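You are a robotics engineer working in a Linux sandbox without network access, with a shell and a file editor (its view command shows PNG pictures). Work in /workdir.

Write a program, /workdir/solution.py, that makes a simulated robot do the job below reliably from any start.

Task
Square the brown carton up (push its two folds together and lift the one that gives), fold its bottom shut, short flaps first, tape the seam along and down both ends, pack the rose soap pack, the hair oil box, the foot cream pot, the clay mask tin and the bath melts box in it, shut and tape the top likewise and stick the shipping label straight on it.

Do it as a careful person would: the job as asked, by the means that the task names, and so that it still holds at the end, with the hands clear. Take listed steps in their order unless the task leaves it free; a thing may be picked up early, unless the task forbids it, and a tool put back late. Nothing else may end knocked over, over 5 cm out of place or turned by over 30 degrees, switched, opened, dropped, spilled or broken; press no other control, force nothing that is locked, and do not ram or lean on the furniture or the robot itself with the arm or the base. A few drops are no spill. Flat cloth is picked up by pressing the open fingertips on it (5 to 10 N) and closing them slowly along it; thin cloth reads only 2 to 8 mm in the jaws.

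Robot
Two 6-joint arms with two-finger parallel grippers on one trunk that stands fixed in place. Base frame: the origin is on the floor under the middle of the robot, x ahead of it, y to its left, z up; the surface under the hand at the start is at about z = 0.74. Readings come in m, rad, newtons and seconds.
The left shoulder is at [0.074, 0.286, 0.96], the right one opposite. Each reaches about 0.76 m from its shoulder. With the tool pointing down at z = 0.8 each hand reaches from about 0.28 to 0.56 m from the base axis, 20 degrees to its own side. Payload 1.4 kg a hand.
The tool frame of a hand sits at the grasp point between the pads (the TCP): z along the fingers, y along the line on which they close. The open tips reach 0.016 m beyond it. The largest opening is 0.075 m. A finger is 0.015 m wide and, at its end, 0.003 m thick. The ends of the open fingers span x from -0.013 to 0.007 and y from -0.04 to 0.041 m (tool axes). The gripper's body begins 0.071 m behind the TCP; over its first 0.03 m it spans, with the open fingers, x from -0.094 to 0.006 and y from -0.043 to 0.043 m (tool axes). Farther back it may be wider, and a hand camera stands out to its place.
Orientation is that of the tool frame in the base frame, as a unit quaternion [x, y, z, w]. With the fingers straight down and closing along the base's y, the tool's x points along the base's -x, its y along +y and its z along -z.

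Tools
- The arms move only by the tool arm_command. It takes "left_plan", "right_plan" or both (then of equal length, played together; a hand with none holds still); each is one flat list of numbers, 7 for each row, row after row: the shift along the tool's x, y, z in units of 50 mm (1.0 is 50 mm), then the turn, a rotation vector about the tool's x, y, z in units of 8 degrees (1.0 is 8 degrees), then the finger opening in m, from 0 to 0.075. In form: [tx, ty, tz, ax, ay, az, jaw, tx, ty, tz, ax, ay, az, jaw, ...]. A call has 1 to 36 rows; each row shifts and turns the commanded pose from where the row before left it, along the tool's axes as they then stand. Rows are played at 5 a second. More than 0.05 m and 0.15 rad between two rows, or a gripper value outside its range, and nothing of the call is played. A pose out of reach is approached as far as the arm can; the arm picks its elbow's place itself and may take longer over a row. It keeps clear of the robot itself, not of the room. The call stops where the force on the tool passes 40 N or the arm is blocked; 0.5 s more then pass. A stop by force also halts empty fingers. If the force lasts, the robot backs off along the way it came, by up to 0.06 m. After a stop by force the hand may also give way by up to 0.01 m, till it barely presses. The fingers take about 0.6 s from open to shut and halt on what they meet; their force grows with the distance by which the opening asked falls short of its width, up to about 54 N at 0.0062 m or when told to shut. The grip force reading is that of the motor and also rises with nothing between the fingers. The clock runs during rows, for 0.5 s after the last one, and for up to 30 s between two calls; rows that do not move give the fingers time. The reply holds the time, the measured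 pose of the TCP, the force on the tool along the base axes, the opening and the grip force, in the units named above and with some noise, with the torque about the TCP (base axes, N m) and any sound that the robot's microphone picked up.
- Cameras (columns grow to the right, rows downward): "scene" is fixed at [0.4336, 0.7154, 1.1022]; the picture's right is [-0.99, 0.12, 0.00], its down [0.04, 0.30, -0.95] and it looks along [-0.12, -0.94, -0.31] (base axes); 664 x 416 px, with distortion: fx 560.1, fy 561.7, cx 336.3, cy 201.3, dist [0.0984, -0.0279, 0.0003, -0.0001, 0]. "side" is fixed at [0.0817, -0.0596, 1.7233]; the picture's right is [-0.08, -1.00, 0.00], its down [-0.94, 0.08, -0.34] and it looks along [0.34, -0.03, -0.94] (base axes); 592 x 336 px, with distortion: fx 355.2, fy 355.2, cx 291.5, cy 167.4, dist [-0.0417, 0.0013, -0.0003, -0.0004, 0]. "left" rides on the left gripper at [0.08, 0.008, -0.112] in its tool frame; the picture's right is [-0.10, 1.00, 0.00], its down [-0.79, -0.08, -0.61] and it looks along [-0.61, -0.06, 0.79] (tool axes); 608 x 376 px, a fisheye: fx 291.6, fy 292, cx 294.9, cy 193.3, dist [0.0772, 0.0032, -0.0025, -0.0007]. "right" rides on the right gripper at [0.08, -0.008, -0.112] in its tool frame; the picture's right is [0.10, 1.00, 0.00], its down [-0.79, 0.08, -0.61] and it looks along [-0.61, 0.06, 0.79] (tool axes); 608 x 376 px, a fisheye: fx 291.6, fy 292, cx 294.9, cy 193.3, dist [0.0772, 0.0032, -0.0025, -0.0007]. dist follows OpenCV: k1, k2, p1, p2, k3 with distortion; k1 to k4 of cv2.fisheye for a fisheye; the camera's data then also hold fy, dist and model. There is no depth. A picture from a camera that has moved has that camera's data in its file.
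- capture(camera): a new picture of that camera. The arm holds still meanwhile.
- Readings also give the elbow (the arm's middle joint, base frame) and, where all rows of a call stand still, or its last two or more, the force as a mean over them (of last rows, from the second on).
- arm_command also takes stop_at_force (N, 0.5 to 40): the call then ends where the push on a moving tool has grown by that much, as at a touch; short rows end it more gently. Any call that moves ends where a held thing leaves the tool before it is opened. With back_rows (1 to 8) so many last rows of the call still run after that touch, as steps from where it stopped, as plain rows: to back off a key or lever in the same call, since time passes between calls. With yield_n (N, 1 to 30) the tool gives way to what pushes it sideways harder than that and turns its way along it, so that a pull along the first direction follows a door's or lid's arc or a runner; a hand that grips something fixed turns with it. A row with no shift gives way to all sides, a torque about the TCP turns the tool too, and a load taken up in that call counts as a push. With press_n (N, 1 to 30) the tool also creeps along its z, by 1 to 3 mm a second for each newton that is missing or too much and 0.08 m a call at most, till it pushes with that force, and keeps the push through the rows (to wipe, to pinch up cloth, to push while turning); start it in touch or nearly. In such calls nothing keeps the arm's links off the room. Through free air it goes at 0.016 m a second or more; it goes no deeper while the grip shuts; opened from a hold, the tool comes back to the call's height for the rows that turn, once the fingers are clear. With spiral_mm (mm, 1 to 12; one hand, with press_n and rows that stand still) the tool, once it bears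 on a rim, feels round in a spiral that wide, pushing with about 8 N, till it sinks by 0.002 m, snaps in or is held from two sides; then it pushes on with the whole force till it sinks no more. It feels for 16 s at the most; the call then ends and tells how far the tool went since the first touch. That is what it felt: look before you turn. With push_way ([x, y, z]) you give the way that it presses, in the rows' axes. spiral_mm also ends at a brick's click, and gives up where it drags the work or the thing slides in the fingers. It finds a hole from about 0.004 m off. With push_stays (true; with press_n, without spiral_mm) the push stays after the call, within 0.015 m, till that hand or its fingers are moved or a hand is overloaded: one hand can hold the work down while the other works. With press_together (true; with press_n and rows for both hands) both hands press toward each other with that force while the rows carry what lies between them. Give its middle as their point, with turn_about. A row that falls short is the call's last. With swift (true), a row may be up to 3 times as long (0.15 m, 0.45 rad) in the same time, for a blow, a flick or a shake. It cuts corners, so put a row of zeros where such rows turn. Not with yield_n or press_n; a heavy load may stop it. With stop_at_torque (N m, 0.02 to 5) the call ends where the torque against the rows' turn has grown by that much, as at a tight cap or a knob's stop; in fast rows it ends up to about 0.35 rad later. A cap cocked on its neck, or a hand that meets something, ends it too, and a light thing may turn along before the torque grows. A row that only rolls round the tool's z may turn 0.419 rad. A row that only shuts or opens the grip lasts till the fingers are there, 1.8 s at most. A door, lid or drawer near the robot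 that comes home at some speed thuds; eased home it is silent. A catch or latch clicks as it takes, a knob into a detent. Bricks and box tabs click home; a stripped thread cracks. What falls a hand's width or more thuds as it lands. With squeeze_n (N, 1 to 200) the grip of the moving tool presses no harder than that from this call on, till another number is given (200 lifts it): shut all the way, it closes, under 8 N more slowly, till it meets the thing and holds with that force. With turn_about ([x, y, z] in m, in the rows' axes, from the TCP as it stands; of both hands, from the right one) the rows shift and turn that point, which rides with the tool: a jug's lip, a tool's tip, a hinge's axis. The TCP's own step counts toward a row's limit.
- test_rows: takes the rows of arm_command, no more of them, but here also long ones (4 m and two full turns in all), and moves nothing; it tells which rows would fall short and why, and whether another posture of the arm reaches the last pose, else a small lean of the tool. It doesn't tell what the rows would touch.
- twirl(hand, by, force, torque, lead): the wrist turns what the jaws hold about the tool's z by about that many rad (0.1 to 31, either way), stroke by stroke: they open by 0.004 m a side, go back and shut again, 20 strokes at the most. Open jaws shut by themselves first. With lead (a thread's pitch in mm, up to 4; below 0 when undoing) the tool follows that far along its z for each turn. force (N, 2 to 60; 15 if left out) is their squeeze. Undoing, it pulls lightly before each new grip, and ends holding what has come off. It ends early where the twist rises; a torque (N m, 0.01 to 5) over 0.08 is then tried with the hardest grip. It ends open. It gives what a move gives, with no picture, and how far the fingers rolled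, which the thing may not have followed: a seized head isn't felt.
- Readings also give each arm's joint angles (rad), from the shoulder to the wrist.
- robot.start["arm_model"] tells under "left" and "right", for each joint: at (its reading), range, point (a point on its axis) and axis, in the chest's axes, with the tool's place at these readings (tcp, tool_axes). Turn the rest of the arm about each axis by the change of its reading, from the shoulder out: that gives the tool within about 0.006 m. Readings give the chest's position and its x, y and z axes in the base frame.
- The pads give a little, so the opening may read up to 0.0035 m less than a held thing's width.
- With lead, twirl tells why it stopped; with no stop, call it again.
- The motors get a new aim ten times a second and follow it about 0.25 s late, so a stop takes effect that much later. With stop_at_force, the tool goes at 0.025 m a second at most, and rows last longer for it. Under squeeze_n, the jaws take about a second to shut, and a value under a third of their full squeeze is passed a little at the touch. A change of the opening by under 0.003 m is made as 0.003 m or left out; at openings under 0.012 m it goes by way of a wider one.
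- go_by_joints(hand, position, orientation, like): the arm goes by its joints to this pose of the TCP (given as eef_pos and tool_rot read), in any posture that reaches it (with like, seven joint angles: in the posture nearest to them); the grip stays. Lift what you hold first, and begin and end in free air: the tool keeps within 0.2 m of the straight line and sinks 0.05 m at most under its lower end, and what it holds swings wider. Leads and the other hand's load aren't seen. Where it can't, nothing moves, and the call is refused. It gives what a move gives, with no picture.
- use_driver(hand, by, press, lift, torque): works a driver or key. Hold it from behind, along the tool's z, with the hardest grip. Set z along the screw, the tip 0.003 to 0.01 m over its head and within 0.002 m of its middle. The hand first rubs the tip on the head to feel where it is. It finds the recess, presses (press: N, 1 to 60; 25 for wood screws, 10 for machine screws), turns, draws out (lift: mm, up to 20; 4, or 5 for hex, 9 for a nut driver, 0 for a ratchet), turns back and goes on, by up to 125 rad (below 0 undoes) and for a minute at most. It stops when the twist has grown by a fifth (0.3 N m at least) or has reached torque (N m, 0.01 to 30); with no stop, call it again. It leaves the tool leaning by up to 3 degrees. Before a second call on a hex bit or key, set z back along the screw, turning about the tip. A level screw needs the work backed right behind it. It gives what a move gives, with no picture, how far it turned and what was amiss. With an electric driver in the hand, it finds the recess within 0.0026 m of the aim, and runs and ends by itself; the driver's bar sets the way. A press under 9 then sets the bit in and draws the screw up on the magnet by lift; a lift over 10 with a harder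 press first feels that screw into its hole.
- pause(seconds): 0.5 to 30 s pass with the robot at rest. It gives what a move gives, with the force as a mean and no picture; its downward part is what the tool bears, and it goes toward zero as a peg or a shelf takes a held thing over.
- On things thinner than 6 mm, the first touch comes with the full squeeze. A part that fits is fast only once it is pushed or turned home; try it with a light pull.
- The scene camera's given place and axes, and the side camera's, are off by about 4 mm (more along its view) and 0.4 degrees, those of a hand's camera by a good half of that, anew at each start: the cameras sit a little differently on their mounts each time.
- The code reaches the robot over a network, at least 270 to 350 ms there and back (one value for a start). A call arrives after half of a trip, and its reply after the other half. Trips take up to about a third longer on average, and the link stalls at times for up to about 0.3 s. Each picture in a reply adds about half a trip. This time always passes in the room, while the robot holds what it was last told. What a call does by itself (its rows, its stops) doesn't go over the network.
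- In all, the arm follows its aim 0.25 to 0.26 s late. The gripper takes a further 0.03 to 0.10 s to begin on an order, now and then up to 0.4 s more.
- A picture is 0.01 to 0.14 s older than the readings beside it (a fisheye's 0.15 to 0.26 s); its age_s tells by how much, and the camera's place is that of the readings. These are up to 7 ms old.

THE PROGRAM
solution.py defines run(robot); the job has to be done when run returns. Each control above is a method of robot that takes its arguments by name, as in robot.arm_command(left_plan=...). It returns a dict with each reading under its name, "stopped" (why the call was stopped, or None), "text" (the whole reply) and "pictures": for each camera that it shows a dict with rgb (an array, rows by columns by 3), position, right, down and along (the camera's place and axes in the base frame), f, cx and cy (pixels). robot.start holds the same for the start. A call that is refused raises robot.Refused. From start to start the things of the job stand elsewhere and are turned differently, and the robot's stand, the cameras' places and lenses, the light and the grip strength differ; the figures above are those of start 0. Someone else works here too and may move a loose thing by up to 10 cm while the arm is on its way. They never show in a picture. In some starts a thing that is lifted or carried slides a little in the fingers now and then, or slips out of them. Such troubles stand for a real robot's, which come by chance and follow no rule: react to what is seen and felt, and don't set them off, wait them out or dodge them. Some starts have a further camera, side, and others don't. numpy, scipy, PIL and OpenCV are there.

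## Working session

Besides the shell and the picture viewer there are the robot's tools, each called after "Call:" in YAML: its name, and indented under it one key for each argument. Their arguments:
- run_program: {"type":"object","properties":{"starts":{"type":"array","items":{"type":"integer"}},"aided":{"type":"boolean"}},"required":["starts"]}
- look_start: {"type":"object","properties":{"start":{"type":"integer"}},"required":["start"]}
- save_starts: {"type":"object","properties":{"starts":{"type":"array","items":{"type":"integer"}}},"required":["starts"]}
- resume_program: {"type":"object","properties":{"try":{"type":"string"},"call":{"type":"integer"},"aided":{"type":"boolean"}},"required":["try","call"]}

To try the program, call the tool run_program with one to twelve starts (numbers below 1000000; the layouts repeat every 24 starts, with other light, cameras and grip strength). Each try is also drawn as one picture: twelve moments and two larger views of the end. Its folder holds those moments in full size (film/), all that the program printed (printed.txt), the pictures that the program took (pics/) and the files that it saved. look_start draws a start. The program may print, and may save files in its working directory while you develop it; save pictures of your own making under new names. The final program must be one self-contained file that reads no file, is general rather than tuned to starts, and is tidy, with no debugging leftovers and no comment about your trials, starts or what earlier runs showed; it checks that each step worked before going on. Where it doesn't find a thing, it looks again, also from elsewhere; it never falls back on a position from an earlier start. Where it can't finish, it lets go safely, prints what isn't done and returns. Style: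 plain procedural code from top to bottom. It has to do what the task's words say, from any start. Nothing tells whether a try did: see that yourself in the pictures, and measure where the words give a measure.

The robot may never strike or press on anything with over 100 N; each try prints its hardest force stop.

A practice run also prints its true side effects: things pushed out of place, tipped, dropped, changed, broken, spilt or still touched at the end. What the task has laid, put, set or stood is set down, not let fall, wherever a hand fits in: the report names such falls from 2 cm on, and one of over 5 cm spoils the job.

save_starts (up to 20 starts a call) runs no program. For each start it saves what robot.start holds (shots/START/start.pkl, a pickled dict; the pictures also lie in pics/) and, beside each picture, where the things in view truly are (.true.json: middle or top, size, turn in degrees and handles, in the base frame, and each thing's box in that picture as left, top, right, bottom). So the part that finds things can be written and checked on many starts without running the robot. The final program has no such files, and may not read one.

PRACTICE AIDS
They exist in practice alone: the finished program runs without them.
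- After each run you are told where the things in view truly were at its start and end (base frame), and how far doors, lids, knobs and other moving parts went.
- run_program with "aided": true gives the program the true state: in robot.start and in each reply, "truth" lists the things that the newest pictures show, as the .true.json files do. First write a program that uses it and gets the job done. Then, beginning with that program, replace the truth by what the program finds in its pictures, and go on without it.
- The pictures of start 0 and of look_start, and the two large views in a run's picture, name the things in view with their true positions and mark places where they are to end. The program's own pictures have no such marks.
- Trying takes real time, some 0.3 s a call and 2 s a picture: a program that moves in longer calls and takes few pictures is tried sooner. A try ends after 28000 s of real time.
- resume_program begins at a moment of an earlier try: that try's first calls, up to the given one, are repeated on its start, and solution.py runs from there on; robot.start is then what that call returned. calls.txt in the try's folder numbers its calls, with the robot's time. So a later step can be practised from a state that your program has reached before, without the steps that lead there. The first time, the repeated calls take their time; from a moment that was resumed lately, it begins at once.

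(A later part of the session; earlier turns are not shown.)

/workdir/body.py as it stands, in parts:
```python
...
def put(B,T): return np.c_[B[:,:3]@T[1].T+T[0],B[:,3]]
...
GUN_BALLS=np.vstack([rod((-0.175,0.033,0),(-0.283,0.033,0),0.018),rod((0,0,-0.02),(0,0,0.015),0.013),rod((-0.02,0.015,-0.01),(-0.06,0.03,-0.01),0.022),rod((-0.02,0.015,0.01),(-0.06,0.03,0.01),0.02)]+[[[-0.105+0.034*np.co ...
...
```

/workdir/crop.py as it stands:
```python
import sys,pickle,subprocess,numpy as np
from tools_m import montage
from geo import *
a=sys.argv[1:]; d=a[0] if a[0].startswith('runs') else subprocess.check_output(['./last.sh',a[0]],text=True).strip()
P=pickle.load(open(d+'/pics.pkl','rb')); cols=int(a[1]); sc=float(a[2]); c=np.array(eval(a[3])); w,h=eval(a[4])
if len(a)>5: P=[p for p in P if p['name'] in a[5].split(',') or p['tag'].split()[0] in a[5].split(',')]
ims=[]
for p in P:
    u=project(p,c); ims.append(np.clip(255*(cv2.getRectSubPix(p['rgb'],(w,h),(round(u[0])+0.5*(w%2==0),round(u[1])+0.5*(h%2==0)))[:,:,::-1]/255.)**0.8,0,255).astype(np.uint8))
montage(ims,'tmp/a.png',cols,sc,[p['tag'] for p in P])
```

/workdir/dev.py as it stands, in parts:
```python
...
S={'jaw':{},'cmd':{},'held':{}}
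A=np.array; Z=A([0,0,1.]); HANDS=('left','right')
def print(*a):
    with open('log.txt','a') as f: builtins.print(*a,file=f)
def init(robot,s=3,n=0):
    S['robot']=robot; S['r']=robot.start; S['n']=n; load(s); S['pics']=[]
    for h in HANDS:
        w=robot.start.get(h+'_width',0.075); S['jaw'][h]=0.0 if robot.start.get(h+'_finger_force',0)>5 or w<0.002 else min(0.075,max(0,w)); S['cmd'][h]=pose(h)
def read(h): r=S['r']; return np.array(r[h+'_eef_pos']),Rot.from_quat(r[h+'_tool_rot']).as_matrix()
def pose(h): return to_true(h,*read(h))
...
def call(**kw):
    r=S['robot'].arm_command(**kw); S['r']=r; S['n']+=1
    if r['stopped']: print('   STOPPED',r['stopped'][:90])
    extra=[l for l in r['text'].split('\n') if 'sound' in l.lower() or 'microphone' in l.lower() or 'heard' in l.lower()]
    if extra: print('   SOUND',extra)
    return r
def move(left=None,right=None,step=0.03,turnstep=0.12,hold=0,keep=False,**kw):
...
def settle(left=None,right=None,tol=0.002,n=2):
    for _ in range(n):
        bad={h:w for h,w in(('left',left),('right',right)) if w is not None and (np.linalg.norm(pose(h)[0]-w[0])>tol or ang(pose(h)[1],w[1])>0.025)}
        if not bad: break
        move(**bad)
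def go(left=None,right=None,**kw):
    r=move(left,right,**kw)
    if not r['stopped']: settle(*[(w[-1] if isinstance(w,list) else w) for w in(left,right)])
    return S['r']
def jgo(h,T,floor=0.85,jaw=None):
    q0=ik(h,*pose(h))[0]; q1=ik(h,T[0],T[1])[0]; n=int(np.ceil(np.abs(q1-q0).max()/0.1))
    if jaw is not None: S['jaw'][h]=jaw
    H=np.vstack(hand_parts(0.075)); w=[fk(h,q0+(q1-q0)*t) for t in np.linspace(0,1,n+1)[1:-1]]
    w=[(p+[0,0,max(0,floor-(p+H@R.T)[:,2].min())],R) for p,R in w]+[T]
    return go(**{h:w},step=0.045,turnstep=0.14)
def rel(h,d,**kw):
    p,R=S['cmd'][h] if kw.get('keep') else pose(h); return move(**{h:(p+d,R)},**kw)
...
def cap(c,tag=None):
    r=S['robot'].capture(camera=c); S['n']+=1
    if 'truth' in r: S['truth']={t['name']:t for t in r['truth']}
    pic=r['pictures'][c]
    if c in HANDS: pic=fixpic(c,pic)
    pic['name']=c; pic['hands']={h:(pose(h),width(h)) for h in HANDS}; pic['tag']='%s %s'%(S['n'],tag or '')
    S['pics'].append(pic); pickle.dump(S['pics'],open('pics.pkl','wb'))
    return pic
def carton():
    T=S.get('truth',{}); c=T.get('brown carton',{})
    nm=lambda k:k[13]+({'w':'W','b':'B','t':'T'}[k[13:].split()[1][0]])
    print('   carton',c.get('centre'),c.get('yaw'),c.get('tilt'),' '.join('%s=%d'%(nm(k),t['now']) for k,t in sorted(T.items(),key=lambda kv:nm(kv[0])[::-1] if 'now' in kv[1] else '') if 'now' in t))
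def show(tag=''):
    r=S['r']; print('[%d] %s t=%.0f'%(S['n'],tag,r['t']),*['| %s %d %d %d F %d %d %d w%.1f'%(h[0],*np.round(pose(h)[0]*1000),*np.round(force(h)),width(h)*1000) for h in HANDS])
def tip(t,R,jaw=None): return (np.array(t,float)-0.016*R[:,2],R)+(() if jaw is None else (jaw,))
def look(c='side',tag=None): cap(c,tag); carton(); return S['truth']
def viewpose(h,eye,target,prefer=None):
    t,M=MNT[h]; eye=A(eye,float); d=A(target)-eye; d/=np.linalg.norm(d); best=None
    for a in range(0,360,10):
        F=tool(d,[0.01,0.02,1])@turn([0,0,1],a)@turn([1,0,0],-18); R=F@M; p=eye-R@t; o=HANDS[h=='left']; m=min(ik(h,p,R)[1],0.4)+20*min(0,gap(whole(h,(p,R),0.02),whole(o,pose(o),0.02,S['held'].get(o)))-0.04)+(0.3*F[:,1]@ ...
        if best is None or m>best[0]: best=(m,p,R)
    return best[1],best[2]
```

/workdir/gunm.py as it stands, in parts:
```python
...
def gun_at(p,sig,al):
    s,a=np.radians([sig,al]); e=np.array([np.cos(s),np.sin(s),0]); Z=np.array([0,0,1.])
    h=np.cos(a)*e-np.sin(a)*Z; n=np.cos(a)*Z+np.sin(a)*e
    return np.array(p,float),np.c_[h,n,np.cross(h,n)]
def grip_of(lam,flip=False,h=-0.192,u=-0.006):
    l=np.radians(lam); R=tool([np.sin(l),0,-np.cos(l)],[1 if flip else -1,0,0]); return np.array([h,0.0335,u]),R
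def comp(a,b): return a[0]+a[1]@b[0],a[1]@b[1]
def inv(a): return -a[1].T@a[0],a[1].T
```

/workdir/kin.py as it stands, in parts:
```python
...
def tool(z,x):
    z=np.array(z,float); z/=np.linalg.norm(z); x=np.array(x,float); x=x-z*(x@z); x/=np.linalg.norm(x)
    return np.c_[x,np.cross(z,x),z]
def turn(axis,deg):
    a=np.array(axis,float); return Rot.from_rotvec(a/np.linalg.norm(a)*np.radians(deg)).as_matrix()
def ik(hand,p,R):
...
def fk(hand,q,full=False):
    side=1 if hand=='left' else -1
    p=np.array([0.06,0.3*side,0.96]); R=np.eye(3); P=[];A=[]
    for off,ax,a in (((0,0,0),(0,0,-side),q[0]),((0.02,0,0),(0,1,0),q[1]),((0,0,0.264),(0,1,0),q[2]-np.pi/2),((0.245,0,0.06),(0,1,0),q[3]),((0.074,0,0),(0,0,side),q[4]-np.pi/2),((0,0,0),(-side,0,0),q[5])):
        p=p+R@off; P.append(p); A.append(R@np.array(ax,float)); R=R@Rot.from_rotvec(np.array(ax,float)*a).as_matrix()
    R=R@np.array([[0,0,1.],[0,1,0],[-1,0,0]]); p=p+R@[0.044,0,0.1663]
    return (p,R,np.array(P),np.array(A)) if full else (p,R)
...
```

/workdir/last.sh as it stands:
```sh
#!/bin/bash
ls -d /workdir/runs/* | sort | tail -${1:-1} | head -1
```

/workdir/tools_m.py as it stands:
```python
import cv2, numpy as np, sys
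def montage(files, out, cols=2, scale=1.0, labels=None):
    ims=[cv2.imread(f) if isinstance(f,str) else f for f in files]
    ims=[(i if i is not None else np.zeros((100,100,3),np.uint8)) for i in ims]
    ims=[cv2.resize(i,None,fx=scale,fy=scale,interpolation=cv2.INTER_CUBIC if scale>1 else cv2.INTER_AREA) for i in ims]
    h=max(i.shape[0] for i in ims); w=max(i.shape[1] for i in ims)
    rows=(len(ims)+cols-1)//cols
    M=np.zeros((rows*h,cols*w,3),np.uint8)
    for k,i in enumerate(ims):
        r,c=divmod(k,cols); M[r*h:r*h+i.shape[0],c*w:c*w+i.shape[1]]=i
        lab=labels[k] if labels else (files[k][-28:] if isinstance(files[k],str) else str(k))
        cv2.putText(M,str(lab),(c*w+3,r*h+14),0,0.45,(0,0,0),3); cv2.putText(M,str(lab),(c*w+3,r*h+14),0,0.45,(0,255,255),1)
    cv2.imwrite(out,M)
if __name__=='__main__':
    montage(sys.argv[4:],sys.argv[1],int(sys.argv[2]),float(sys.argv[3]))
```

Call:
resume_program:
  try: "runs/011_start3"
  call: 30

```text
start 3: the program crashed; ended at 65 s after 15 calls; force stops 0; side effects: order gun is still touched; picture: runs/014_start3/film.png
truly, at the start (base frame, m): brown carton middle [0.375, -0.105, 0.742], turned -90.0 degrees; rose soap pack middle [0.257, 0.204, 0.754], turned 66.0 degrees; brown carton inside top [0.333, -0.105, 0.818], turned -90.0 degrees; hair oil box middle [0.394, 0.24, 0.757], turned -119.0 degrees; foot cream pot middle [0.347, 0.14, 0.759], turned 87.0 degrees; clay mask tin middle [0.451, 0.057, 0.754], turned 37.0 degrees; bath melts box middle [0.544, 0.042, 0.758], turned -46.0 degrees; shipping label middle [0.522, 0.182, 0.815], turned -78.0 degrees; purple face cloth middle [0.302, 0.435, 0.768], its own corners [[0.325, 0.547, 0.743], [0.36, 0.43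, 0.745], [0.268, 0.32, 0.743], [0.366, 0.452, 0.786]], 21% lying open; brown carton left bottom flap middle [0.293, -0.075, 0.748], turned to 0.0 degrees (shut 90.0, open 0.0); brown carton front bottom flap middle [0.289, -0.105, 0.742], turned to 0.0 degrees (shut 90.0, open 0.0); brown carton left wall middle [0.375, -0.075, 0.748], turned to 2.0 degrees (shut 90.0, open 0.0); brown carton back bottom flap middle [0.289, -0.255, 0.751], turned to 0.0 degrees (shut 90.0, open 0.0); brown carton left top flap middle [0.457, -0.075, 0.748], turned to 0.0 degrees (shut 90.0, open 0.0); brown carton back wall middle [0.375, -0.255, 0.751], turned to 178.0 degrees (shut 90.0, open 0.0); brown carton front top flap middle [0.461, -0.105, 0.742], turned to 0.0 degrees (shut 90.0, open 0.0)
truly, at the end (base frame, m): brown carton middle [0.375, -0.105, 0.745], turned -90.0 degrees; rose soap pack middle [0.257, 0.204, 0.754], turned 66.0 degrees; brown carton inside top [0.333, -0.108, 0.822], turned -90.0 degrees; hair oil box middle [0.394, 0.24, 0.757], turned -119.0 degrees; foot cream pot middle [0.347, 0.14, 0.759], turned 87.0 degrees; clay mask tin middle [0.451, 0.057, 0.754], turned 37.0 degrees; bath melts box middle [0.544, 0.042, 0.758], turned -46.0 degrees; shipping label middle [0.522, 0.182, 0.815], turned -78.0 degrees; teal tape gun middle [0.373, -0.197, 0.892], turned -55.0 degrees; brown carton left top flap middle [0.457, -0.075, 0.753], turned to 0.0 degrees (shut 90.0, open 0.0); brown carton left wall middle [0.375, -0.075, 0.753], turned to 2.0 degrees (shut 90.0, open 0.0); brown carton front top flap middle [0.461, -0.105, 0.745], turned to 0.0 degrees (shut 90.0, open 0.0); brown carton front bottom flap middle [0.289, -0.105, 0.745], turned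 to -0.0 degrees (shut 90.0, open 0.0); brown carton left bottom flap middle [0.293, -0.075, 0.753], turned to 0.0 degrees (shut 90.0, open 0.0); brown carton back wall middle [0.375, -0.255, 0.749], turned to 178.0 degrees (shut 90.0, open 0.0); brown carton back bottom flap middle [0.289, -0.255, 0.749], turned to 0.0 degrees (shut 90.0, open 0.0)
truly, parts that move: brown carton left bottom flap turns from 90 (shut) to 0 (open) degrees: 0 at the start, 0 to 0 on the way, 0 at the end; brown carton front bottom flap turns from 90 (shut) to 0 (open) degrees: 0 at the start, 0 to 0 on the way, -0 at the end; brown carton left wall turns from 90 (shut) to 0 (open) degrees: 2 at the start, 2 to 2 on the way, 2 at the end; brown carton back bottom flap turns from 90 (shut) to 0 (open) degrees: 0 at the start, 0 to 0 on the way, 0 at the end; brown carton left top flap turns from 90 (shut) to 0 (open) degrees: 0 at the start, 0 to 0 on the way, 0 at the end; brown carton back wall turns from 90 (shut) to 0 (open) degrees: 178 at the start, 178 to 178 on the way, 178 at the end; brown carton front top flap turns from 90 (shut) to 0 (open) degrees: 0 at the start, 0 to 0 on the way, 0 at the end; brown carton back top flap turns from 90 (shut) to 0 (open) degrees: 0 at the start, 0 to 0.4 on the way, 0.4 at the end
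Traceback (most recent call last):
  File "solution.py", line 16, in run
    look('left'); look('side'); p=p-0.08*e
    ~~~~^^^^^^^^
  File "/workdir/dev.py", line 90, in look
    def look(c='side',tag=None): cap(c,tag); carton(); return S['truth']
                                                              ~^^^^^^^^^
KeyError: 'truth'
```

```bash
cd /workdir && cat $(./last.sh)/log.txt; python3 crop.py 1 3 3 0.41,-0.27,0.78 160,110
```

```text
[36] above t=54 | l 466 -28 907 F 1 0 0 w0.0 | r 384 -215 953 F 3 0 -6 w21.7
     roller [ 0.44  -0.316  0.793] alpha 45 axle z -0.036 [0.3, 0.07, -0.02]
[37] press t=56 | l 466 -28 907 F 0 0 0 w0.0 | r 384 -217 919 F 0 0 0 w21.7
     roller [ 0.438 -0.321  0.76 ] alpha 44 axle z -0.007 [0.16, 0.14, -0.01]
[38] press t=57 | l 466 -28 907 F 1 1 0 w0.0 | r 388 -216 916 F 1 1 -1 w21.7
     roller [ 0.447 -0.322  0.76 ] alpha 43 axle z -0.030 [0.04, 0.1, 0.02]
[39] press t=58 | l 466 -28 907 F 0 0 2 w0.0 | r 390 -216 913 F 0 0 2 w21.7
     roller [ 0.453 -0.323  0.759] alpha 41 axle z -0.047 [-0.15, 0.09, -0.02]
[41] pull t=60 | l 466 -28 907 F 0 -2 -1 w0.0 | r 380 -199 913 F 1 -1 2 w21.7
     roller [ 0.445 -0.307  0.76 ] alpha 41 axle z -0.049 [-0.14, -0.03, 0.06]
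[42] pull t=61 | l 466 -28 907 F 1 1 0 w0.0 | r 370 -181 911 F -1 -1 1 w21.7
     roller [ 0.436 -0.291  0.76 ] alpha 40 axle z -0.048 [-0.2, -0.04, 0.09]
[43] pull t=63 | l 466 -28 907 F 0 0 0 w0.0 | r 362 -165 914 F 0 -2 -1 w21.7
     roller [ 0.43  -0.272  0.762] alpha 41 axle z -0.066 [-0.08, -0.09, 0.09]
[44] pull t=64 | l 466 -28 907 F 0 0 0 w0.0 | r 352 -146 914 F 0 -2 2 w21.7
     roller [ 0.421 -0.254  0.762] alpha 40 axle z -0.067 [-0.13, -0.11, 0.08]
   carton None None None 
```

View /workdir/tmp/a.png

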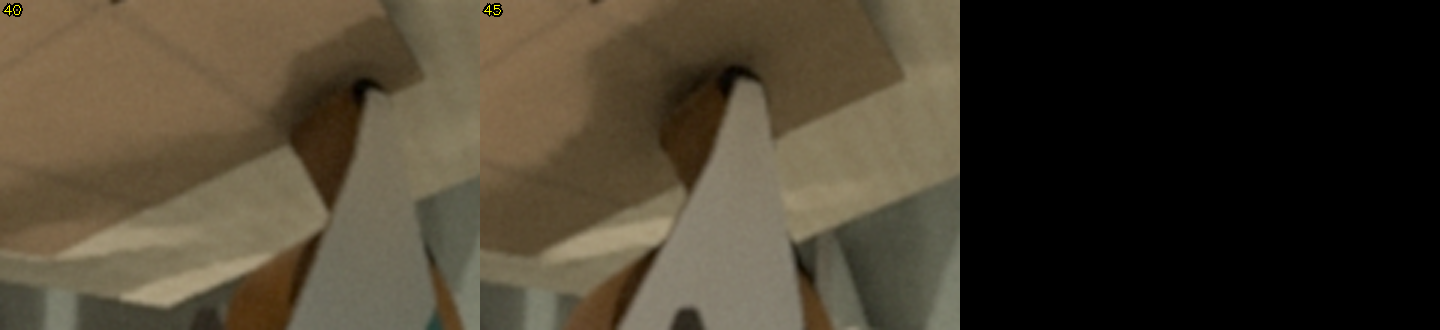

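```bash
cd /workdir && python3 - <<'E'
s=open('/workdir/dev.py').read()
s=s.replace("carton(); return S['truth']","carton(); return S.get('truth')")
s=s.replace("    if r['stopped']: print('   STOPPED'","    S.setdefault('calls',[]).append((kw,r)); pickle.dump((S['robot'].start,S['calls']),open('calls.pkl','wb'))\n    if r['stopped']: print('   STOPPED'")
open('/workdir/dev.py','w').write(s)
E
cat > solution.py <<'E'
import sys; sys.path.insert(0,'/workdir')
from dev import *
g=grip_of(20,True,h=-0.195,u=-0.008)
KP=A([80,80,80,10,10,10.])
def sh(t):
    show(t); G=comp(pose('right'),inv(g)); print('     roller',G[0],'alpha %.0f'%np.degrees(np.arctan2(-G[1][2,0],G[1][2,1])),'axle z %.3f'%G[1][2,2],S['r']['right_torque'])
def loaded(h,T,c,F):
    q=ik(h,*T)[0]; _,_,P,Ax=fk(h,q,True); return fk(h,q+np.cross(Ax,c-P)@F/KP)
def run(robot):
    init(robot,n=30)
    S['held']['right']=put(GUN_BALLS,inv(g)); go(left=viewpose('left',[0.52,0.13,0.93],[0.41,-0.28,0.76])); e=A([0.5,-0.866,0])
    U=lambda p,al,f=0:loaded('right',comp(gun_at(p,-60,al),g),p,-f*Z)
    for al,p in((90,A([0.40,-0.31,0.761])),(115,A([0.40,-0.31,0.761])),(15,A([0.45,-0.33,0.761]))):
        go(right=U(p+0.03*Z,al)); settle(right=U(p+0.01*Z,al)); sh('above')
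        for f in(0,7,14,21):
            move(right=U(p,al,f),keep=True,step=0.01,hold=2); sh('press %d'%f)
        move(right=U(p-0.05*e,al,14),step=0.005,keep=True); sh('pull'); cap('left')
        move(right=U(p-0.05*e+0.04*Z,al),step=0.01,keep=True); sh('lift'); cap('left'); cap('scene')
E
```

```text
(no output)
```

Call:
resume_program:
  try: "runs/011_start3"
  call: 30

```text
start 3: the program ran to its end; ended at 117 s after 45 calls; force stops 0; side effects: order gun is still touched; picture: runs/015_start3/film.png
truly, at the start (base frame, m): brown carton middle [0.375, -0.105, 0.742], turned -90.0 degrees; rose soap pack middle [0.257, 0.204, 0.754], turned 66.0 degrees; brown carton inside top [0.333, -0.105, 0.818], turned -90.0 degrees; hair oil box middle [0.394, 0.24, 0.757], turned -119.0 degrees; foot cream pot middle [0.347, 0.14, 0.759], turned 87.0 degrees; clay mask tin middle [0.451, 0.057, 0.754], turned 37.0 degrees; bath melts box middle [0.544, 0.042, 0.758], turned -46.0 degrees; shipping label middle [0.522, 0.182, 0.815], turned -78.0 degrees; purple face cloth middle [0.302, 0.435, 0.768], its own corners [[0.325, 0.547, 0.743], [0.36, 0.43, 0.745], [0.268, 0.32, 0.743], [0.366, 0.452, 0.786]], 21% lying open; brown carton left bottom flap middle [0.293, -0.075, 0.748], turned to 0.0 degrees (shut 90.0, open 0.0); brown carton front bottom flap middle [0.289, -0.105, 0.742], turned to 0.0 degrees (shut 90.0, open 0.0); brown carton left wall middle [0.375, -0.075, 0.748], turned to 2.0 degrees (shut 90.0, open 0.0); brown carton back bottom flap middle [0.289, -0.255, 0.751], turned to 0.0 degrees (shut 90.0, open 0.0); brown carton left top flap middle [0.457, -0.075, 0.748], turned to 0.0 degrees (shut 90.0, open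 0.0); brown carton back wall middle [0.375, -0.255, 0.751], turned to 178.0 degrees (shut 90.0, open 0.0); brown carton front top flap middle [0.461, -0.105, 0.742], turned to 0.0 degrees (shut 90.0, open 0.0)
truly, at the end (base frame, m): brown carton middle [0.375, -0.105, 0.742], turned -90.0 degrees; rose soap pack middle [0.257, 0.204, 0.754], turned 66.0 degrees; brown carton inside top [0.333, -0.105, 0.818], turned -90.0 degrees; hair oil box middle [0.394, 0.24, 0.757], turned -119.0 degrees; foot cream pot middle [0.347, 0.14, 0.759], turned 87.0 degrees; clay mask tin middle [0.451, 0.057, 0.754], turned 37.0 degrees; bath melts box middle [0.544, 0.042, 0.758], turned -46.0 degrees; shipping label middle [0.522, 0.182, 0.815], turned -78.0 degrees; teal tape gun middle [0.368, -0.205, 0.929], turned -67.0 degrees; brown carton left top flap middle [0.457, -0.075, 0.748], turned to 0.0 degrees (shut 90.0, open 0.0); brown carton front top flap middle [0.461, -0.105, 0.742], turned to 0.1 degrees (shut 90.0, open 0.0); brown carton left wall middle [0.375, -0.075, 0.748], turned to 2.0 degrees (shut 90.0, open 0.0); brown carton back wall middle [0.375, -0.255, 0.751], turned to 178.0 degrees (shut 90.0, open 0.0); brown carton front bottom flap middle [0.289, -0.105, 0.742], turned to -0.0 degrees (shut 90.0, open 0.0); brown carton left bottom flap middle [0.293, -0.075, 0.748], turned to 0.0 degrees (shut 90.0, open 0.0); brown carton back bottom flap middle [0.289, -0.255, 0.751], turned to 0.0 degrees (shut 90.0, open 0.0)
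truly, parts that move: brown carton left bottom flap turns from 90 (shut) to 0 (open) degrees: 0 at the start, 0 to 0 on the way, 0 at the end; brown carton front bottom flap turns from 90 (shut) to 0 (open) degrees: 0 at the start, 0 to 0 on the way, -0 at the end; brown carton left wall turns from 90 (shut) to 0 (open) degrees: 2 at the start, 2 to 2 on the way, 2 at the end; brown carton back bottom flap turns from 90 (shut) to 0 (open) degrees: 0 at the start, 0 to 0 on the way, 0 at the end; brown carton left top flap turns from 90 (shut) to 0 (open) degrees: 0 at the start, 0 to 0 on the way, 0 at the end; brown carton back wall turns from 90 (shut) to 0 (open) degrees: 178 at the start, 178 to 178 on the way, 178 at the end; brown carton front top flap turns from 90 (shut) to 0 (open) degrees: 0 at the start, 0 to 0.1 on the way, 0.1 at the end; brown carton back top flap turns from 90 (shut) to 0 (open) degrees: 0 at the start, 0 to 0.3 on the way, 0.2 at the end
```

```bash
cd /workdir && cat $(./last.sh)/log.txt; python3 crop.py 1 3 3 0.41,-0.29,0.78 160,110
```

```text
[38] above t=57 | l 468 1 909 F 1 -1 0 w0.0 | r 424 -333 966 F 2 -2 -4 w21.7
     roller [ 0.404 -0.31   0.771] alpha 89 axle z -0.012 [0.11, 0.11, -0.01]
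[39] press 0 t=59 | l 468 1 909 F 1 0 2 w0.0 | r 424 -334 959 F 0 0 -2 w21.7
     roller [ 0.405 -0.311  0.764] alpha 89 axle z -0.016 [0.1, 0.06, 0.01]
[40] press 7 t=61 | l 468 1 909 F 0 -2 0 w0.0 | r 423 -334 952 F -2 0 10 w21.7
     roller [ 0.403 -0.309  0.757] alpha 89 axle z -0.019 [0.14, 0.67, 0.03]
[41] press 14 t=63 | l 468 1 909 F 1 0 -1 w0.0 | r 422 -331 944 F -1 0 21 w22.0
     roller [ 0.4   -0.303  0.749] alpha 90 axle z -0.016 [0.43, 0.66, 0.0]
[42] press 21 t=65 | l 468 1 909 F 1 0 0 w0.0 | r 423 -331 940 F 2 -1 35 w22.3
     roller [ 0.403 -0.303  0.746] alpha 90 axle z -0.026 [0.75, 0.69, -0.12]
[43] pull t=68 | l 468 1 909 F 0 0 0 w0.0 | r 406 -303 945 F 3 0 14 w22.0
     roller [ 0.399 -0.297  0.748] alpha 83 axle z -0.023 [0.09, -0.37, 0.0]
[45] lift t=72 | l 468 1 909 F 1 0 1 w0.0 | r 394 -293 994 F 0 0 -6 w22.0
     roller [ 0.377 -0.274  0.797] alpha 88 axle z -0.013 [0.06, -0.02, -0.03]
[52] above t=79 | l 468 1 909 F 0 0 0 w0.0 | r 464 -403 933 F -4 2 -3 w22.0
     roller [ 0.402 -0.31   0.77 ] alpha 115 axle z -0.008 [0.01, -0.06, 0.02]
[53] press 0 t=80 | l 468 1 909 F 0 0 0 w0.0 | r 465 -402 925 F 0 0 -3 w22.0
     roller [ 0.402 -0.31   0.762] alpha 115 axle z -0.008 [0.01, -0.01, 0.0]
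[54] press 7 t=82 | l 468 1 909 F 1 0 0 w0.0 | r 465 -401 916 F -1 -2 9 w22.0
     roller [ 0.401 -0.305  0.756] alpha 116 axle z -0.001 [0.76, 0.68, 0.09]
[55] press 14 t=84 | l 468 1 909 F 0 0 -1 w0.0 | r 465 -401 908 F 1 -2 14 w22.6
     roller [ 0.398 -0.304  0.749] alpha 117 axle z 0.010 [1.54, 0.92, -0.03]
[56] press 21 t=86 | l 468 1 909 F 0 -1 0 w0.0 | r 460 -399 896 F 2 -3 22 w23.2
     roller [ 0.386 -0.295  0.745] alpha 120 axle z 0.039 [2.46, 1.62, -0.06]
[57] pull t=90 | l 468 1 909 F 0 0 0 w0.0 | r 431 -356 905 F -1 -1 10 w22.9
     roller [ 0.36  -0.256  0.749] alpha 118 axle z 0.023 [1.41, 0.99, 0.14]
[59] lift t=93 | l 468 1 909 F 0 0 0 w0.0 | r 441 -363 958 F 0 1 -7 w22.0
     roller [ 0.38  -0.272  0.793] alpha 114 axle z -0.006 [-0.1, -0.07, -0.03]
   unreachable right [ 0.367 -0.17   0.874] [  42.   46.  166. -112.  122.  -71.] -0.43
   unreachable right [ 0.367 -0.17   0.874] [  42.   46.  166. -112.  122.  -71.] -0.43
   unreachable right [ 0.367 -0.17   0.874] [  42.   46.  166. -112.  122.  -71.] -0.43
   unreachable right [ 0.367 -0.17   0.854] [  42.   55.  164. -118.  122.  -71.] -0.53
   unreachable right [ 0.367 -0.17   0.854] [  42.   55.  164. -118.  122.  -71.] -0.53
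[66] above t=102 | l 468 1 909 F 0 0 1 w0.0 | r 374 -189 892 F -1 0 0 w22.0
     roller [ 0.442 -0.319  0.76 ] alpha 32 axle z 0.016 [0.34, 0.0, 0.01]
   unreachable right [ 0.367 -0.17   0.844] [  42.   59.  162. -121.  122.  -71.] -0.57
[67] press 0 t=103 | l 468 1 909 F 0 0 0 w0.0 | r 374 -189 888 F 0 -1 0 w22.0
     roller [ 0.442 -0.323  0.759] alpha 31 axle z 0.032 [0.13, 0.13, 0.04]
   unreachable right [ 0.361 -0.17   0.815] [  42.   59.  162. -119.  122.  -68.] -0.55
[68] press 7 t=105 | l 468 1 909 F 0 0 1 w0.0 | r 373 -185 885 F 1 -2 5 w22.0
     roller [ 0.442 -0.32   0.757] alpha 31 axle z 0.038 [-0.73, -0.38, 0.08]
   unreachable right [ 0.352 -0.171  0.787] [  42.   60.  162. -115.  120.  -60.] -0.46
[69] press 14 t=107 | l 468 1 909 F 0 -1 0 w0.0 | r 368 -186 875 F 2 0 10 w22.3
     roller [ 0.435 -0.324  0.75 ] alpha 30 axle z 0.080 [-1.76, -0.62, 0.21]
   unreachable right [ 0.341 -0.174  0.759] [  42.   61.  162. -110.  119.  -52.] -0.38
[70] press 21 t=108 | l 468 1 909 F 0 1 0 w0.0 | r 364 -189 859 F 1 1 17 w24.6
     roller [ 0.424 -0.329  0.733] alpha 31 axle z 0.129 [-2.85, -0.62, 0.21]
   unreachable right [ 0.336 -0.119  0.809] [  55.   57.  159. -109.  131.  -53.] -0.37
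[71] pull t=112 | l 468 1 909 F 0 1 0 w0.0 | r 348 -141 890 F 1 -2 0 w23.5
     roller [ 0.412 -0.26   0.746] alpha 37 axle z -0.005 [-0.8, -0.41, 0.1]
   unreachable right [ 0.342 -0.127  0.884] [  55.   55.  160. -109.  132.  -55.] -0.36
[73] lift t=116 | l 468 1 909 F 0 0 0 w0.0 | r 355 -154 942 F 0 0 -7 w22.0
     roller [ 0.424 -0.284  0.81 ] alpha 32 axle z -0.001 [0.39, 0.04, 0.01]
```

View /workdir/tmp/a.png

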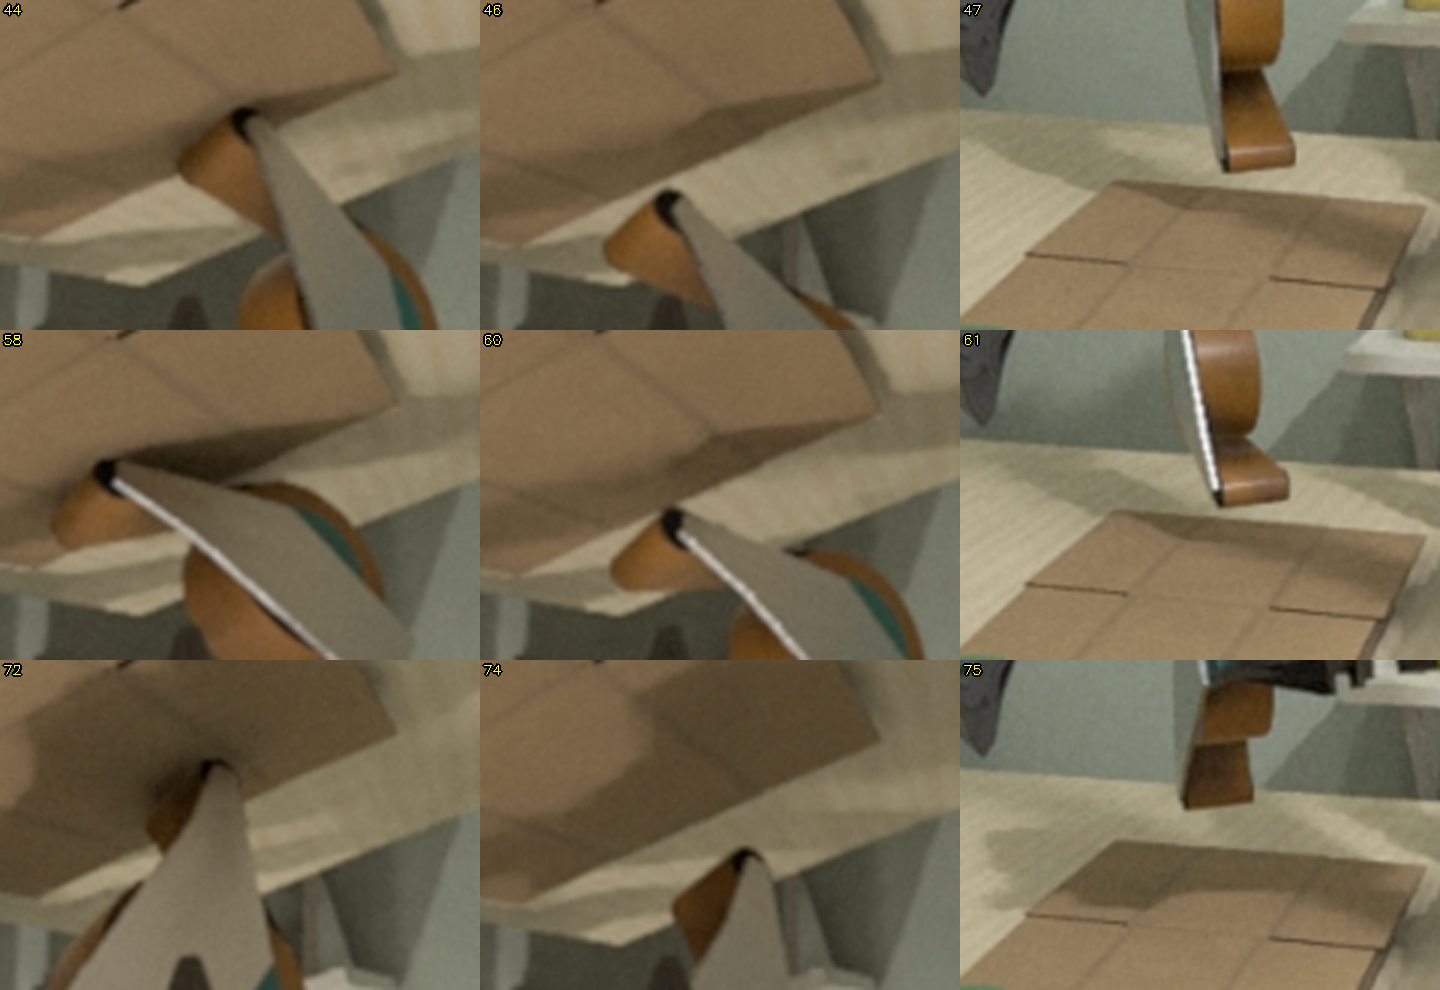

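```bash
cd /workdir && cat > solution.py <<'E'
import sys; sys.path.insert(0,'/workdir')
from dev import *
g=grip_of(20,True,h=-0.195,u=-0.008)
KP=A([80,80,80,10,10,10.])
def sh(t):
    show(t); G=comp(pose('right'),inv(g)); print('     roller',G[0],'alpha %.0f'%np.degrees(np.arctan2(-G[1][2,0],G[1][2,1])),'axle z %.3f'%G[1][2,2],S['r']['right_torque'])
def loaded(h,T,c,F):
    q=ik(h,*T)[0]; _,_,P,Ax=fk(h,q,True); return fk(h,q+np.cross(Ax,c-P)@F/KP)
def run(robot):
    init(robot,n=30)
    S['held']['right']=put(GUN_BALLS,inv(g)); jgo('left',(A([0.3,0.4,1.0]),tool([0.3,0,-1],[-1,0,0])))
    for sig,al,p in((-5,65,A([0.40,-0.075,0.759])),(-60,70,A([0.52,-0.40,0.751]))):
        e=turn(Z,sig)[:,0]
        U=lambda p,al,f=0:loaded('right',comp(gun_at(p,sig,al),g),p,-f*Z)
        go(right=U(p+0.06*Z,al)); settle(right=U(p+0.01*Z,al)); sh('above')
        move(right=U(p,al,7),keep=True,step=0.01,hold=5); sh('press')
        move(right=U(p-0.08*e,al,7),step=0.005,keep=True); sh('pull'); cap('scene')
        move(right=U(p-0.08*e+0.04*Z,al),step=0.01,keep=True); sh('lift'); cap('scene'); cap('side')
        move(right=U(p-0.06*e,al,7),keep=True,step=0.01,hold=5); sh('press')
        move(right=U(p+0.02*e,al,7),step=0.005,keep=True); sh('push')
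        move(right=U(p+0.02*e+0.04*Z,al),step=0.01,keep=True); sh('lift'); cap('scene')
E
```

```text
(no output)
```

Call:
resume_program:
  try: "runs/011_start3"
  call: 30

```text
start 3: the program ran to its end; ended at 115 s after 33 calls; force stops 0; side effects: order gun is still touched; picture: runs/016_start3/film.png
truly, at the start (base frame, m): brown carton middle [0.375, -0.105, 0.742], turned -90.0 degrees; rose soap pack middle [0.257, 0.204, 0.754], turned 66.0 degrees; brown carton inside top [0.333, -0.105, 0.818], turned -90.0 degrees; hair oil box middle [0.394, 0.24, 0.757], turned -119.0 degrees; foot cream pot middle [0.347, 0.14, 0.759], turned 87.0 degrees; clay mask tin middle [0.451, 0.057, 0.754], turned 37.0 degrees; bath melts box middle [0.544, 0.042, 0.758], turned -46.0 degrees; shipping label middle [0.522, 0.182, 0.815], turned -78.0 degrees; purple face cloth middle [0.302, 0.435, 0.768], its own corners [[0.325, 0.547, 0.743], [0.36, 0.43, 0.745], [0.268, 0.32, 0.743], [0.366, 0.452, 0.786]], 21% lying open; brown carton left bottom flap middle [0.293, -0.075, 0.748], turned to 0.0 degrees (shut 90.0, open 0.0); brown carton front bottom flap middle [0.289, -0.105, 0.742], turned to 0.0 degrees (shut 90.0, open 0.0); brown carton left wall middle [0.375, -0.075, 0.748], turned to 2.0 degrees (shut 90.0, open 0.0); brown carton back bottom flap middle [0.289, -0.255, 0.751], turned to 0.0 degrees (shut 90.0, open 0.0); brown carton left top flap middle [0.457, -0.075, 0.748], turned to 0.0 degrees (shut 90.0, open 0.0); brown carton back wall middle [0.375, -0.255, 0.751], turned to 178.0 degrees (shut 90.0, open 0.0); brown carton front top flap middle [0.461, -0.105, 0.742], turned to 0.0 degrees (shut 90.0, open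 0.0)
truly, at the end (base frame, m): brown carton middle [0.358, -0.077, 0.742], turned -92.0 degrees; rose soap pack middle [0.257, 0.204, 0.754], turned 66.0 degrees; brown carton inside top [0.316, -0.076, 0.818], turned -92.0 degrees; hair oil box middle [0.394, 0.24, 0.757], turned -119.0 degrees; foot cream pot middle [0.347, 0.14, 0.759], turned 87.0 degrees; clay mask tin middle [0.451, 0.057, 0.754], turned 37.0 degrees; bath melts box middle [0.544, 0.042, 0.758], turned -46.0 degrees; shipping label middle [0.522, 0.182, 0.815], turned -78.0 degrees; teal tape gun middle [0.535, -0.419, 0.942], turned -54.0 degrees; purple face cloth middle [0.302, 0.435, 0.768], its own corners [[0.325, 0.547, 0.743], [0.36, 0.43, 0.745], [0.268, 0.32, 0.743], [0.366, 0.452, 0.786]], 21% lying open; brown carton back top flap middle [0.438, -0.23, 0.751], turned to 0.0 degrees (shut 90.0, open 0.0); brown carton back wall middle [0.352, -0.227, 0.751], turned to 178.0 degrees (shut 90.0, open 0.0); blue sleep shorts middle [0.557, 0.406, 0.772], its own corners (two of the hem, then the upper outer ends) [[0.605, 0.366, 0.741], [0.585, 0.476, 0.741], [0.608, 0.493, 0.766], [0.648, 0.363, 0.745]], the middle of its top edge [0.565, 0.491, 0.785], 19% lying open; brown carton back bottom flap middle [0.266, -0.224, 0.751], turned to 0.0 degrees (shut 90.0, open 0.0); label feeder middle [0.548, 0.187, 0.777], turned -78.0 degrees; brown carton front top flap middle [0.444, -0.08, 0.742], turned to 0.1 degrees (shut 90.0, open 0.0)
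truly, parts that move: brown carton left bottom flap turns from 90 (shut) to 0 (open) degrees: 0 at the start, 0 to 0.3 on the way, 0.2 at the end; brown carton front bottom flap turns from 90 (shut) to 0 (open) degrees: 0 at the start, 0 to 0.1 on the way, 0.1 at the end; brown carton left wall turns from 90 (shut) to 0 (open) degrees: 2 at the start, 2 to 2 on the way, 2 at the end; brown carton back bottom flap turns from 90 (shut) to 0 (open) degrees: 0 at the start, 0 to 0 on the way, 0 at the end; brown carton left top flap turns from 90 (shut) to 0 (open) degrees: 0 at the start, 0 to 0.2 on the way, 0.2 at the end; brown carton back wall turns from 90 (shut) to 0 (open) degrees: 178 at the start, 178 to 178 on the way, 178 at the end; brown carton front top flap turns from 90 (shut) to 0 (open) degrees: 0 at the start, 0 to 0.1 on the way, 0.1 at the end; brown carton back top flap turns from 90 (shut) to 0 (open) degrees: 0 at the start, 0 to 0 on the way, 0 at the end
```

```bash
cd /workdir && cat $(./last.sh)/log.txt; python3 crop.py 1 4 1.7 0.42,-0.2,0.8 240,170
```

```text
[38] above t=60 | l 299 399 1000 F 0 0 0 w0.0 | r 349 -60 962 F 4 0 -4 w21.7
     roller [ 0.402 -0.071  0.771] alpha 64 axle z -0.008 [0.03, 0.28, 0.06]
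[39] press t=63 | l 299 399 1000 F 0 0 0 w0.0 | r 351 -61 945 F -1 0 10 w21.7
     roller [ 0.411 -0.072  0.756] alpha 62 axle z -0.008 [-0.33, -0.38, -0.11]
[40] pull t=67 | l 299 399 1000 F -1 0 0 w0.0 | r 279 -60 939 F 3 0 5 w21.7
     roller [ 0.35  -0.076  0.756] alpha 59 axle z 0.020 [-0.11, -0.78, 0.12]
[42] lift t=71 | l 299 399 1000 F 0 0 0 w0.0 | r 268 -58 983 F -1 0 -7 w21.7
     roller [ 0.323 -0.07   0.793] alpha 64 axle z -0.005 [0.09, 0.14, -0.04]
[45] press t=76 | l 299 399 1000 F -1 0 -1 w0.0 | r 294 -58 942 F -1 0 10 w21.7
     roller [ 0.357 -0.071  0.755] alpha 62 axle z 0.003 [-0.27, -0.43, -0.08]
[46] push t=80 | l 299 400 1000 F -2 0 -1 w0.0 | r 368 -61 947 F -1 0 10 w21.7
     roller [ 0.423 -0.071  0.757] alpha 64 axle z -0.008 [-0.25, -0.28, -0.09]
[47] lift t=83 | l 299 400 1000 F 0 0 1 w0.0 | r 367 -64 995 F 0 0 -7 w21.7
     roller [ 0.422 -0.074  0.805] alpha 64 axle z -0.016 [0.06, 0.17, 0.0]
[53] above t=91 | l 299 400 1000 F -1 0 -1 w0.0 | r 511 -368 957 F 0 0 -1 w21.7
     roller [ 0.524 -0.405  0.762] alpha 69 axle z -0.003 [0.15, 0.18, -0.04]
[54] press t=94 | l 299 400 1000 F -1 0 0 w0.0 | r 518 -369 942 F -1 1 11 w21.7
     roller [ 0.541 -0.413  0.75 ] alpha 66 axle z -0.026 [-0.47, 0.12, -0.15]
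[55] pull t=99 | l 299 400 1000 F 0 0 0 w0.0 | r 482 -311 936 F 3 -2 6 w21.7
     roller [ 0.51  -0.37   0.749] alpha 61 axle z -0.007 [-0.84, -0.33, 0.1]
[57] lift t=102 | l 299 400 1000 F 0 0 0 w0.0 | r 471 -298 978 F -1 -1 -7 w21.7
     roller [ 0.489 -0.339  0.785] alpha 67 axle z -0.011 [0.16, 0.0, 0.0]
[60] press t=107 | l 299 400 1000 F 1 -1 0 w0.0 | r 490 -320 940 F -1 1 11 w21.7
     roller [ 0.515 -0.368  0.749] alpha 64 axle z -0.025 [-0.55, 0.09, -0.16]
[61] push t=111 | l 299 400 1000 F 0 0 -1 w0.0 | r 529 -382 944 F -3 2 9 w21.7
     roller [ 0.549 -0.422  0.751] alpha 67 axle z -0.026 [-0.28, 0.03, -0.12]
[62] lift t=114 | l 298 400 1000 F 0 -1 0 w0.0 | r 522 -381 990 F -1 2 -7 w21.7
     roller [ 0.541 -0.419  0.796] alpha 68 axle z -0.026 [0.16, 0.01, 0.01]
```

View /workdir/tmp/a.png

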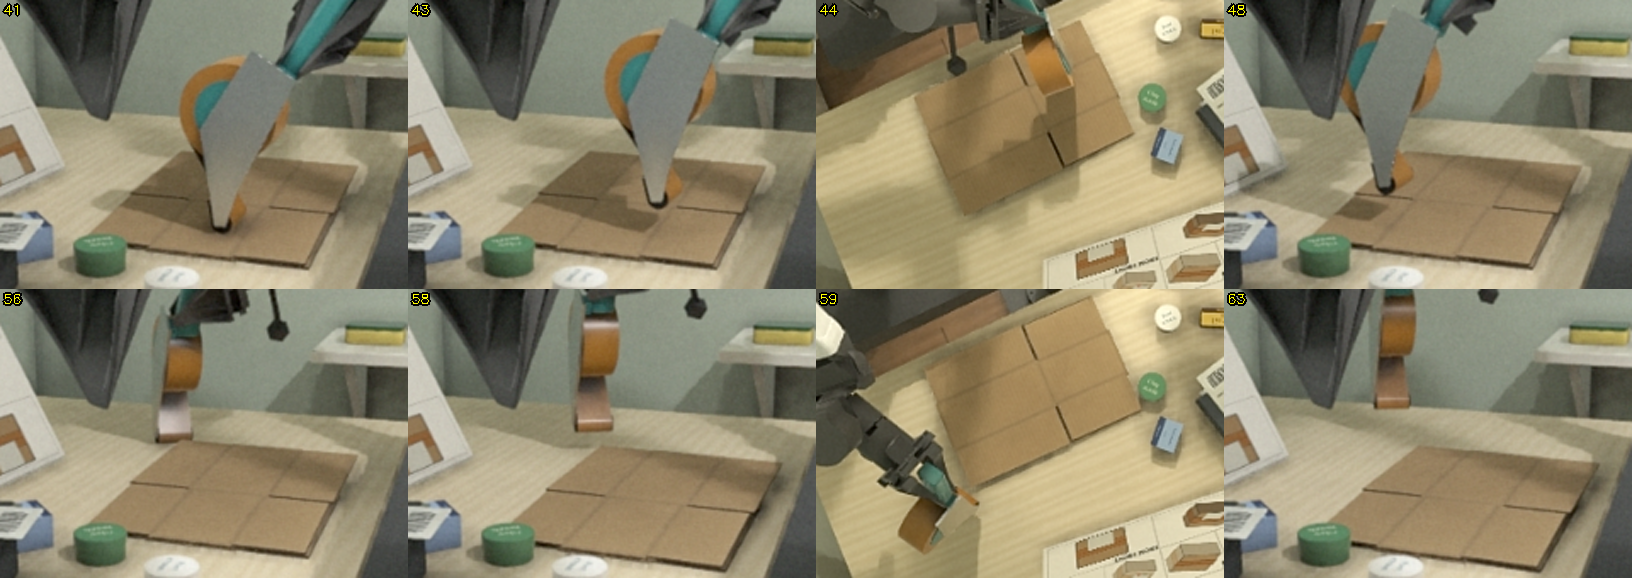

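```bash
cd /workdir && cat >> dev.py <<'E'
KP=A([80,80,80,10,10,10.])
def loaded(h,T,c,F):
    q=ik(h,T[0],T[1])[0]; _,_,P,Ax=fk(h,q,True); p0,R0=fk(h,q); p,R=fk(h,q+np.cross(Ax,c-P)@F/KP)
    return (T[0]+p-p0,R@R0.T@T[1])+tuple(T[2:])
E
cat > solution.py <<'E'
import sys; sys.path.insert(0,'/workdir')
from dev import *
def run(robot):
    init(robot); X=0.365
    RL=tool([0.3,-0.6,-1],[-1,0,0]); RR=tool([0.45,0.2,-1],[-1,0,0])
    tl=A([X,0.018,0.742]); tr=A([X-0.01,-0.375,0.742])
    jgo('left',tip(tl+0.14*Z,RL),jaw=0); jgo('right',tip(tr+0.12*Z,RR),jaw=0)
    go(left=tip(tl+0.015*Z,RL),right=tip(tr+0.015*Z,RR)); show()
    move(left=tip(tl-0.004*Z,RL),right=tip(tr-0.004*Z,RR),step=0.005); show('touch'); cap('right')
    move(left=tip([X,0.004,0.739],RL),right=tip([X-0.01,-0.362,0.740],RR),step=0.005,keep=True); show('in'); look()
    def C(th,below,pre):
        t=np.radians(th); return tip([X-0.01,-0.212-0.15*np.cos(t)+pre-0.1*below,0.749+0.15*np.sin(t)-below],RR)
    for th,below,pre in((2,0.012,0.010),(6,0.012,0.018),(10,0.012,0.026),(16,0.012,0.026),(25,0.014,0.018),(40,0.022,0.008),(60,0.03,0.003),(80,0.03,0.0),(95,0.03,0)):
        move(right=C(th,below,pre),step=0.01,keep=True); show('th %d'%th); look()
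    cap('scene')
    rel('right',A([0,-0.09,0]),step=0.01); rel('right',A([0,-0.03,0.05])); show(); look()
E
```

```text
(no output)
```

Call:
run_program:
  starts: [3]
  aided: true

```text
start 3: the program ran to its end; ended at 41 s after 34 calls; force stops 0; side effects: order carton is still touched; picture: runs/017_start3/film.png
truly, at the start (base frame, m): brown carton middle [0.375, -0.105, 0.742], turned -90.0 degrees; rose soap pack middle [0.257, 0.204, 0.754], turned 66.0 degrees; brown carton inside top [0.333, -0.105, 0.818], turned -90.0 degrees; hair oil box middle [0.394, 0.24, 0.757], turned -119.0 degrees; foot cream pot middle [0.347, 0.14, 0.759], turned 87.0 degrees; clay mask tin middle [0.451, 0.057, 0.754], turned 37.0 degrees; bath melts box middle [0.544, 0.042, 0.758], turned -46.0 degrees; shipping label middle [0.522, 0.182, 0.815], turned -78.0 degrees; purple face cloth middle [0.302, 0.435, 0.768], its own corners [[0.325, 0.547, 0.743], [0.36, 0.43, 0.745], [0.268, 0.32, 0.743], [0.366, 0.452, 0.786]], 21% lying open; brown carton left bottom flap middle [0.293, -0.075, 0.748], turned to 0.0 degrees (shut 90.0, open 0.0); brown carton front bottom flap middle [0.289, -0.105, 0.742], turned to 0.0 degrees (shut 90.0, open 0.0); brown carton left wall middle [0.375, -0.075, 0.748], turned to 2.0 degrees (shut 90.0, open 0.0); brown carton back bottom flap middle [0.289, -0.255, 0.751], turned to 0.0 degrees (shut 90.0, open 0.0); brown carton left top flap middle [0.457, -0.075, 0.748], turned to 0.0 degrees (shut 90.0, open 0.0); brown carton back wall middle [0.375, -0.255, 0.751], turned to 178.0 degrees (shut 90.0, open 0.0); brown carton front top flap middle [0.461, -0.105, 0.742], turned to 0.0 degrees (shut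 90.0, open 0.0)
truly, at the end (base frame, m): brown carton middle [0.38, -0.092, 0.742], turned -89.0 degrees; rose soap pack middle [0.257, 0.204, 0.754], turned 66.0 degrees; brown carton inside top [0.338, -0.092, 0.818], turned -89.0 degrees; hair oil box middle [0.394, 0.24, 0.757], turned -119.0 degrees; foot cream pot middle [0.347, 0.14, 0.759], turned 87.0 degrees; clay mask tin middle [0.451, 0.057, 0.754], turned 37.0 degrees; bath melts box middle [0.544, 0.042, 0.758], turned -46.0 degrees; shipping label middle [0.522, 0.182, 0.815], turned -78.0 degrees; brown carton left wall middle [0.379, -0.057, 0.771], turned to 19.5 degrees (shut 90.0, open 0.0); brown carton left bottom flap middle [0.297, -0.058, 0.771], turned to 0.0 degrees (shut 90.0, open 0.0); brown carton left top flap middle [0.462, -0.055, 0.771], turned to 0.0 degrees (shut 90.0, open 0.0); brown carton front bottom flap middle [0.293, -0.093, 0.742], turned to 0.1 degrees (shut 90.0, open 0.0); brown carton back wall middle [0.382, -0.233, 0.796], turned to 160.5 degrees (shut 90.0, open 0.0); brown carton back bottom flap middle [0.296, -0.235, 0.796], turned to 0.0 degrees (shut 90.0, open 0.0); brown carton right wall middle [0.383, -0.268, 0.767], turned to 19.5 degrees (shut 90.0, open 0.0); brown carton right bottom flap middle [0.301, -0.269, 0.767], turned to -0.0 degrees (shut 90.0, open 0.0)
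truly, parts that move: brown carton left bottom flap turns from 90 (shut) to 0 (open) degrees: 0 at the start, 0 to 0 on the way, 0 at the end; brown carton front bottom flap turns from 90 (shut) to 0 (open) degrees: 0 at the start, 0 to 0.1 on the way, 0.1 at the end; brown carton left wall turns from 90 (shut) to 0 (open) degrees: 2 at the start, 2 to 60.3 on the way, 19.5 at the end; brown carton back bottom flap turns from 90 (shut) to 0 (open) degrees: 0 at the start, 0 to 0 on the way, 0 at the end; brown carton left top flap turns from 90 (shut) to 0 (open) degrees: 0 at the start, 0 to 0 on the way, 0 at the end; brown carton back wall turns from 90 (shut) to 0 (open) degrees: 178 at the start, 119.8 to 178 on the way, 160.5 at the end; brown carton front top flap turns from 90 (shut) to 0 (open) degrees: 0 at the start, 0 to 0 on the way, 0 at the end; brown carton back top flap turns from 90 (shut) to 0 (open) degrees: 0 at the start, 0 to 0 on the way, 0 at the end
```

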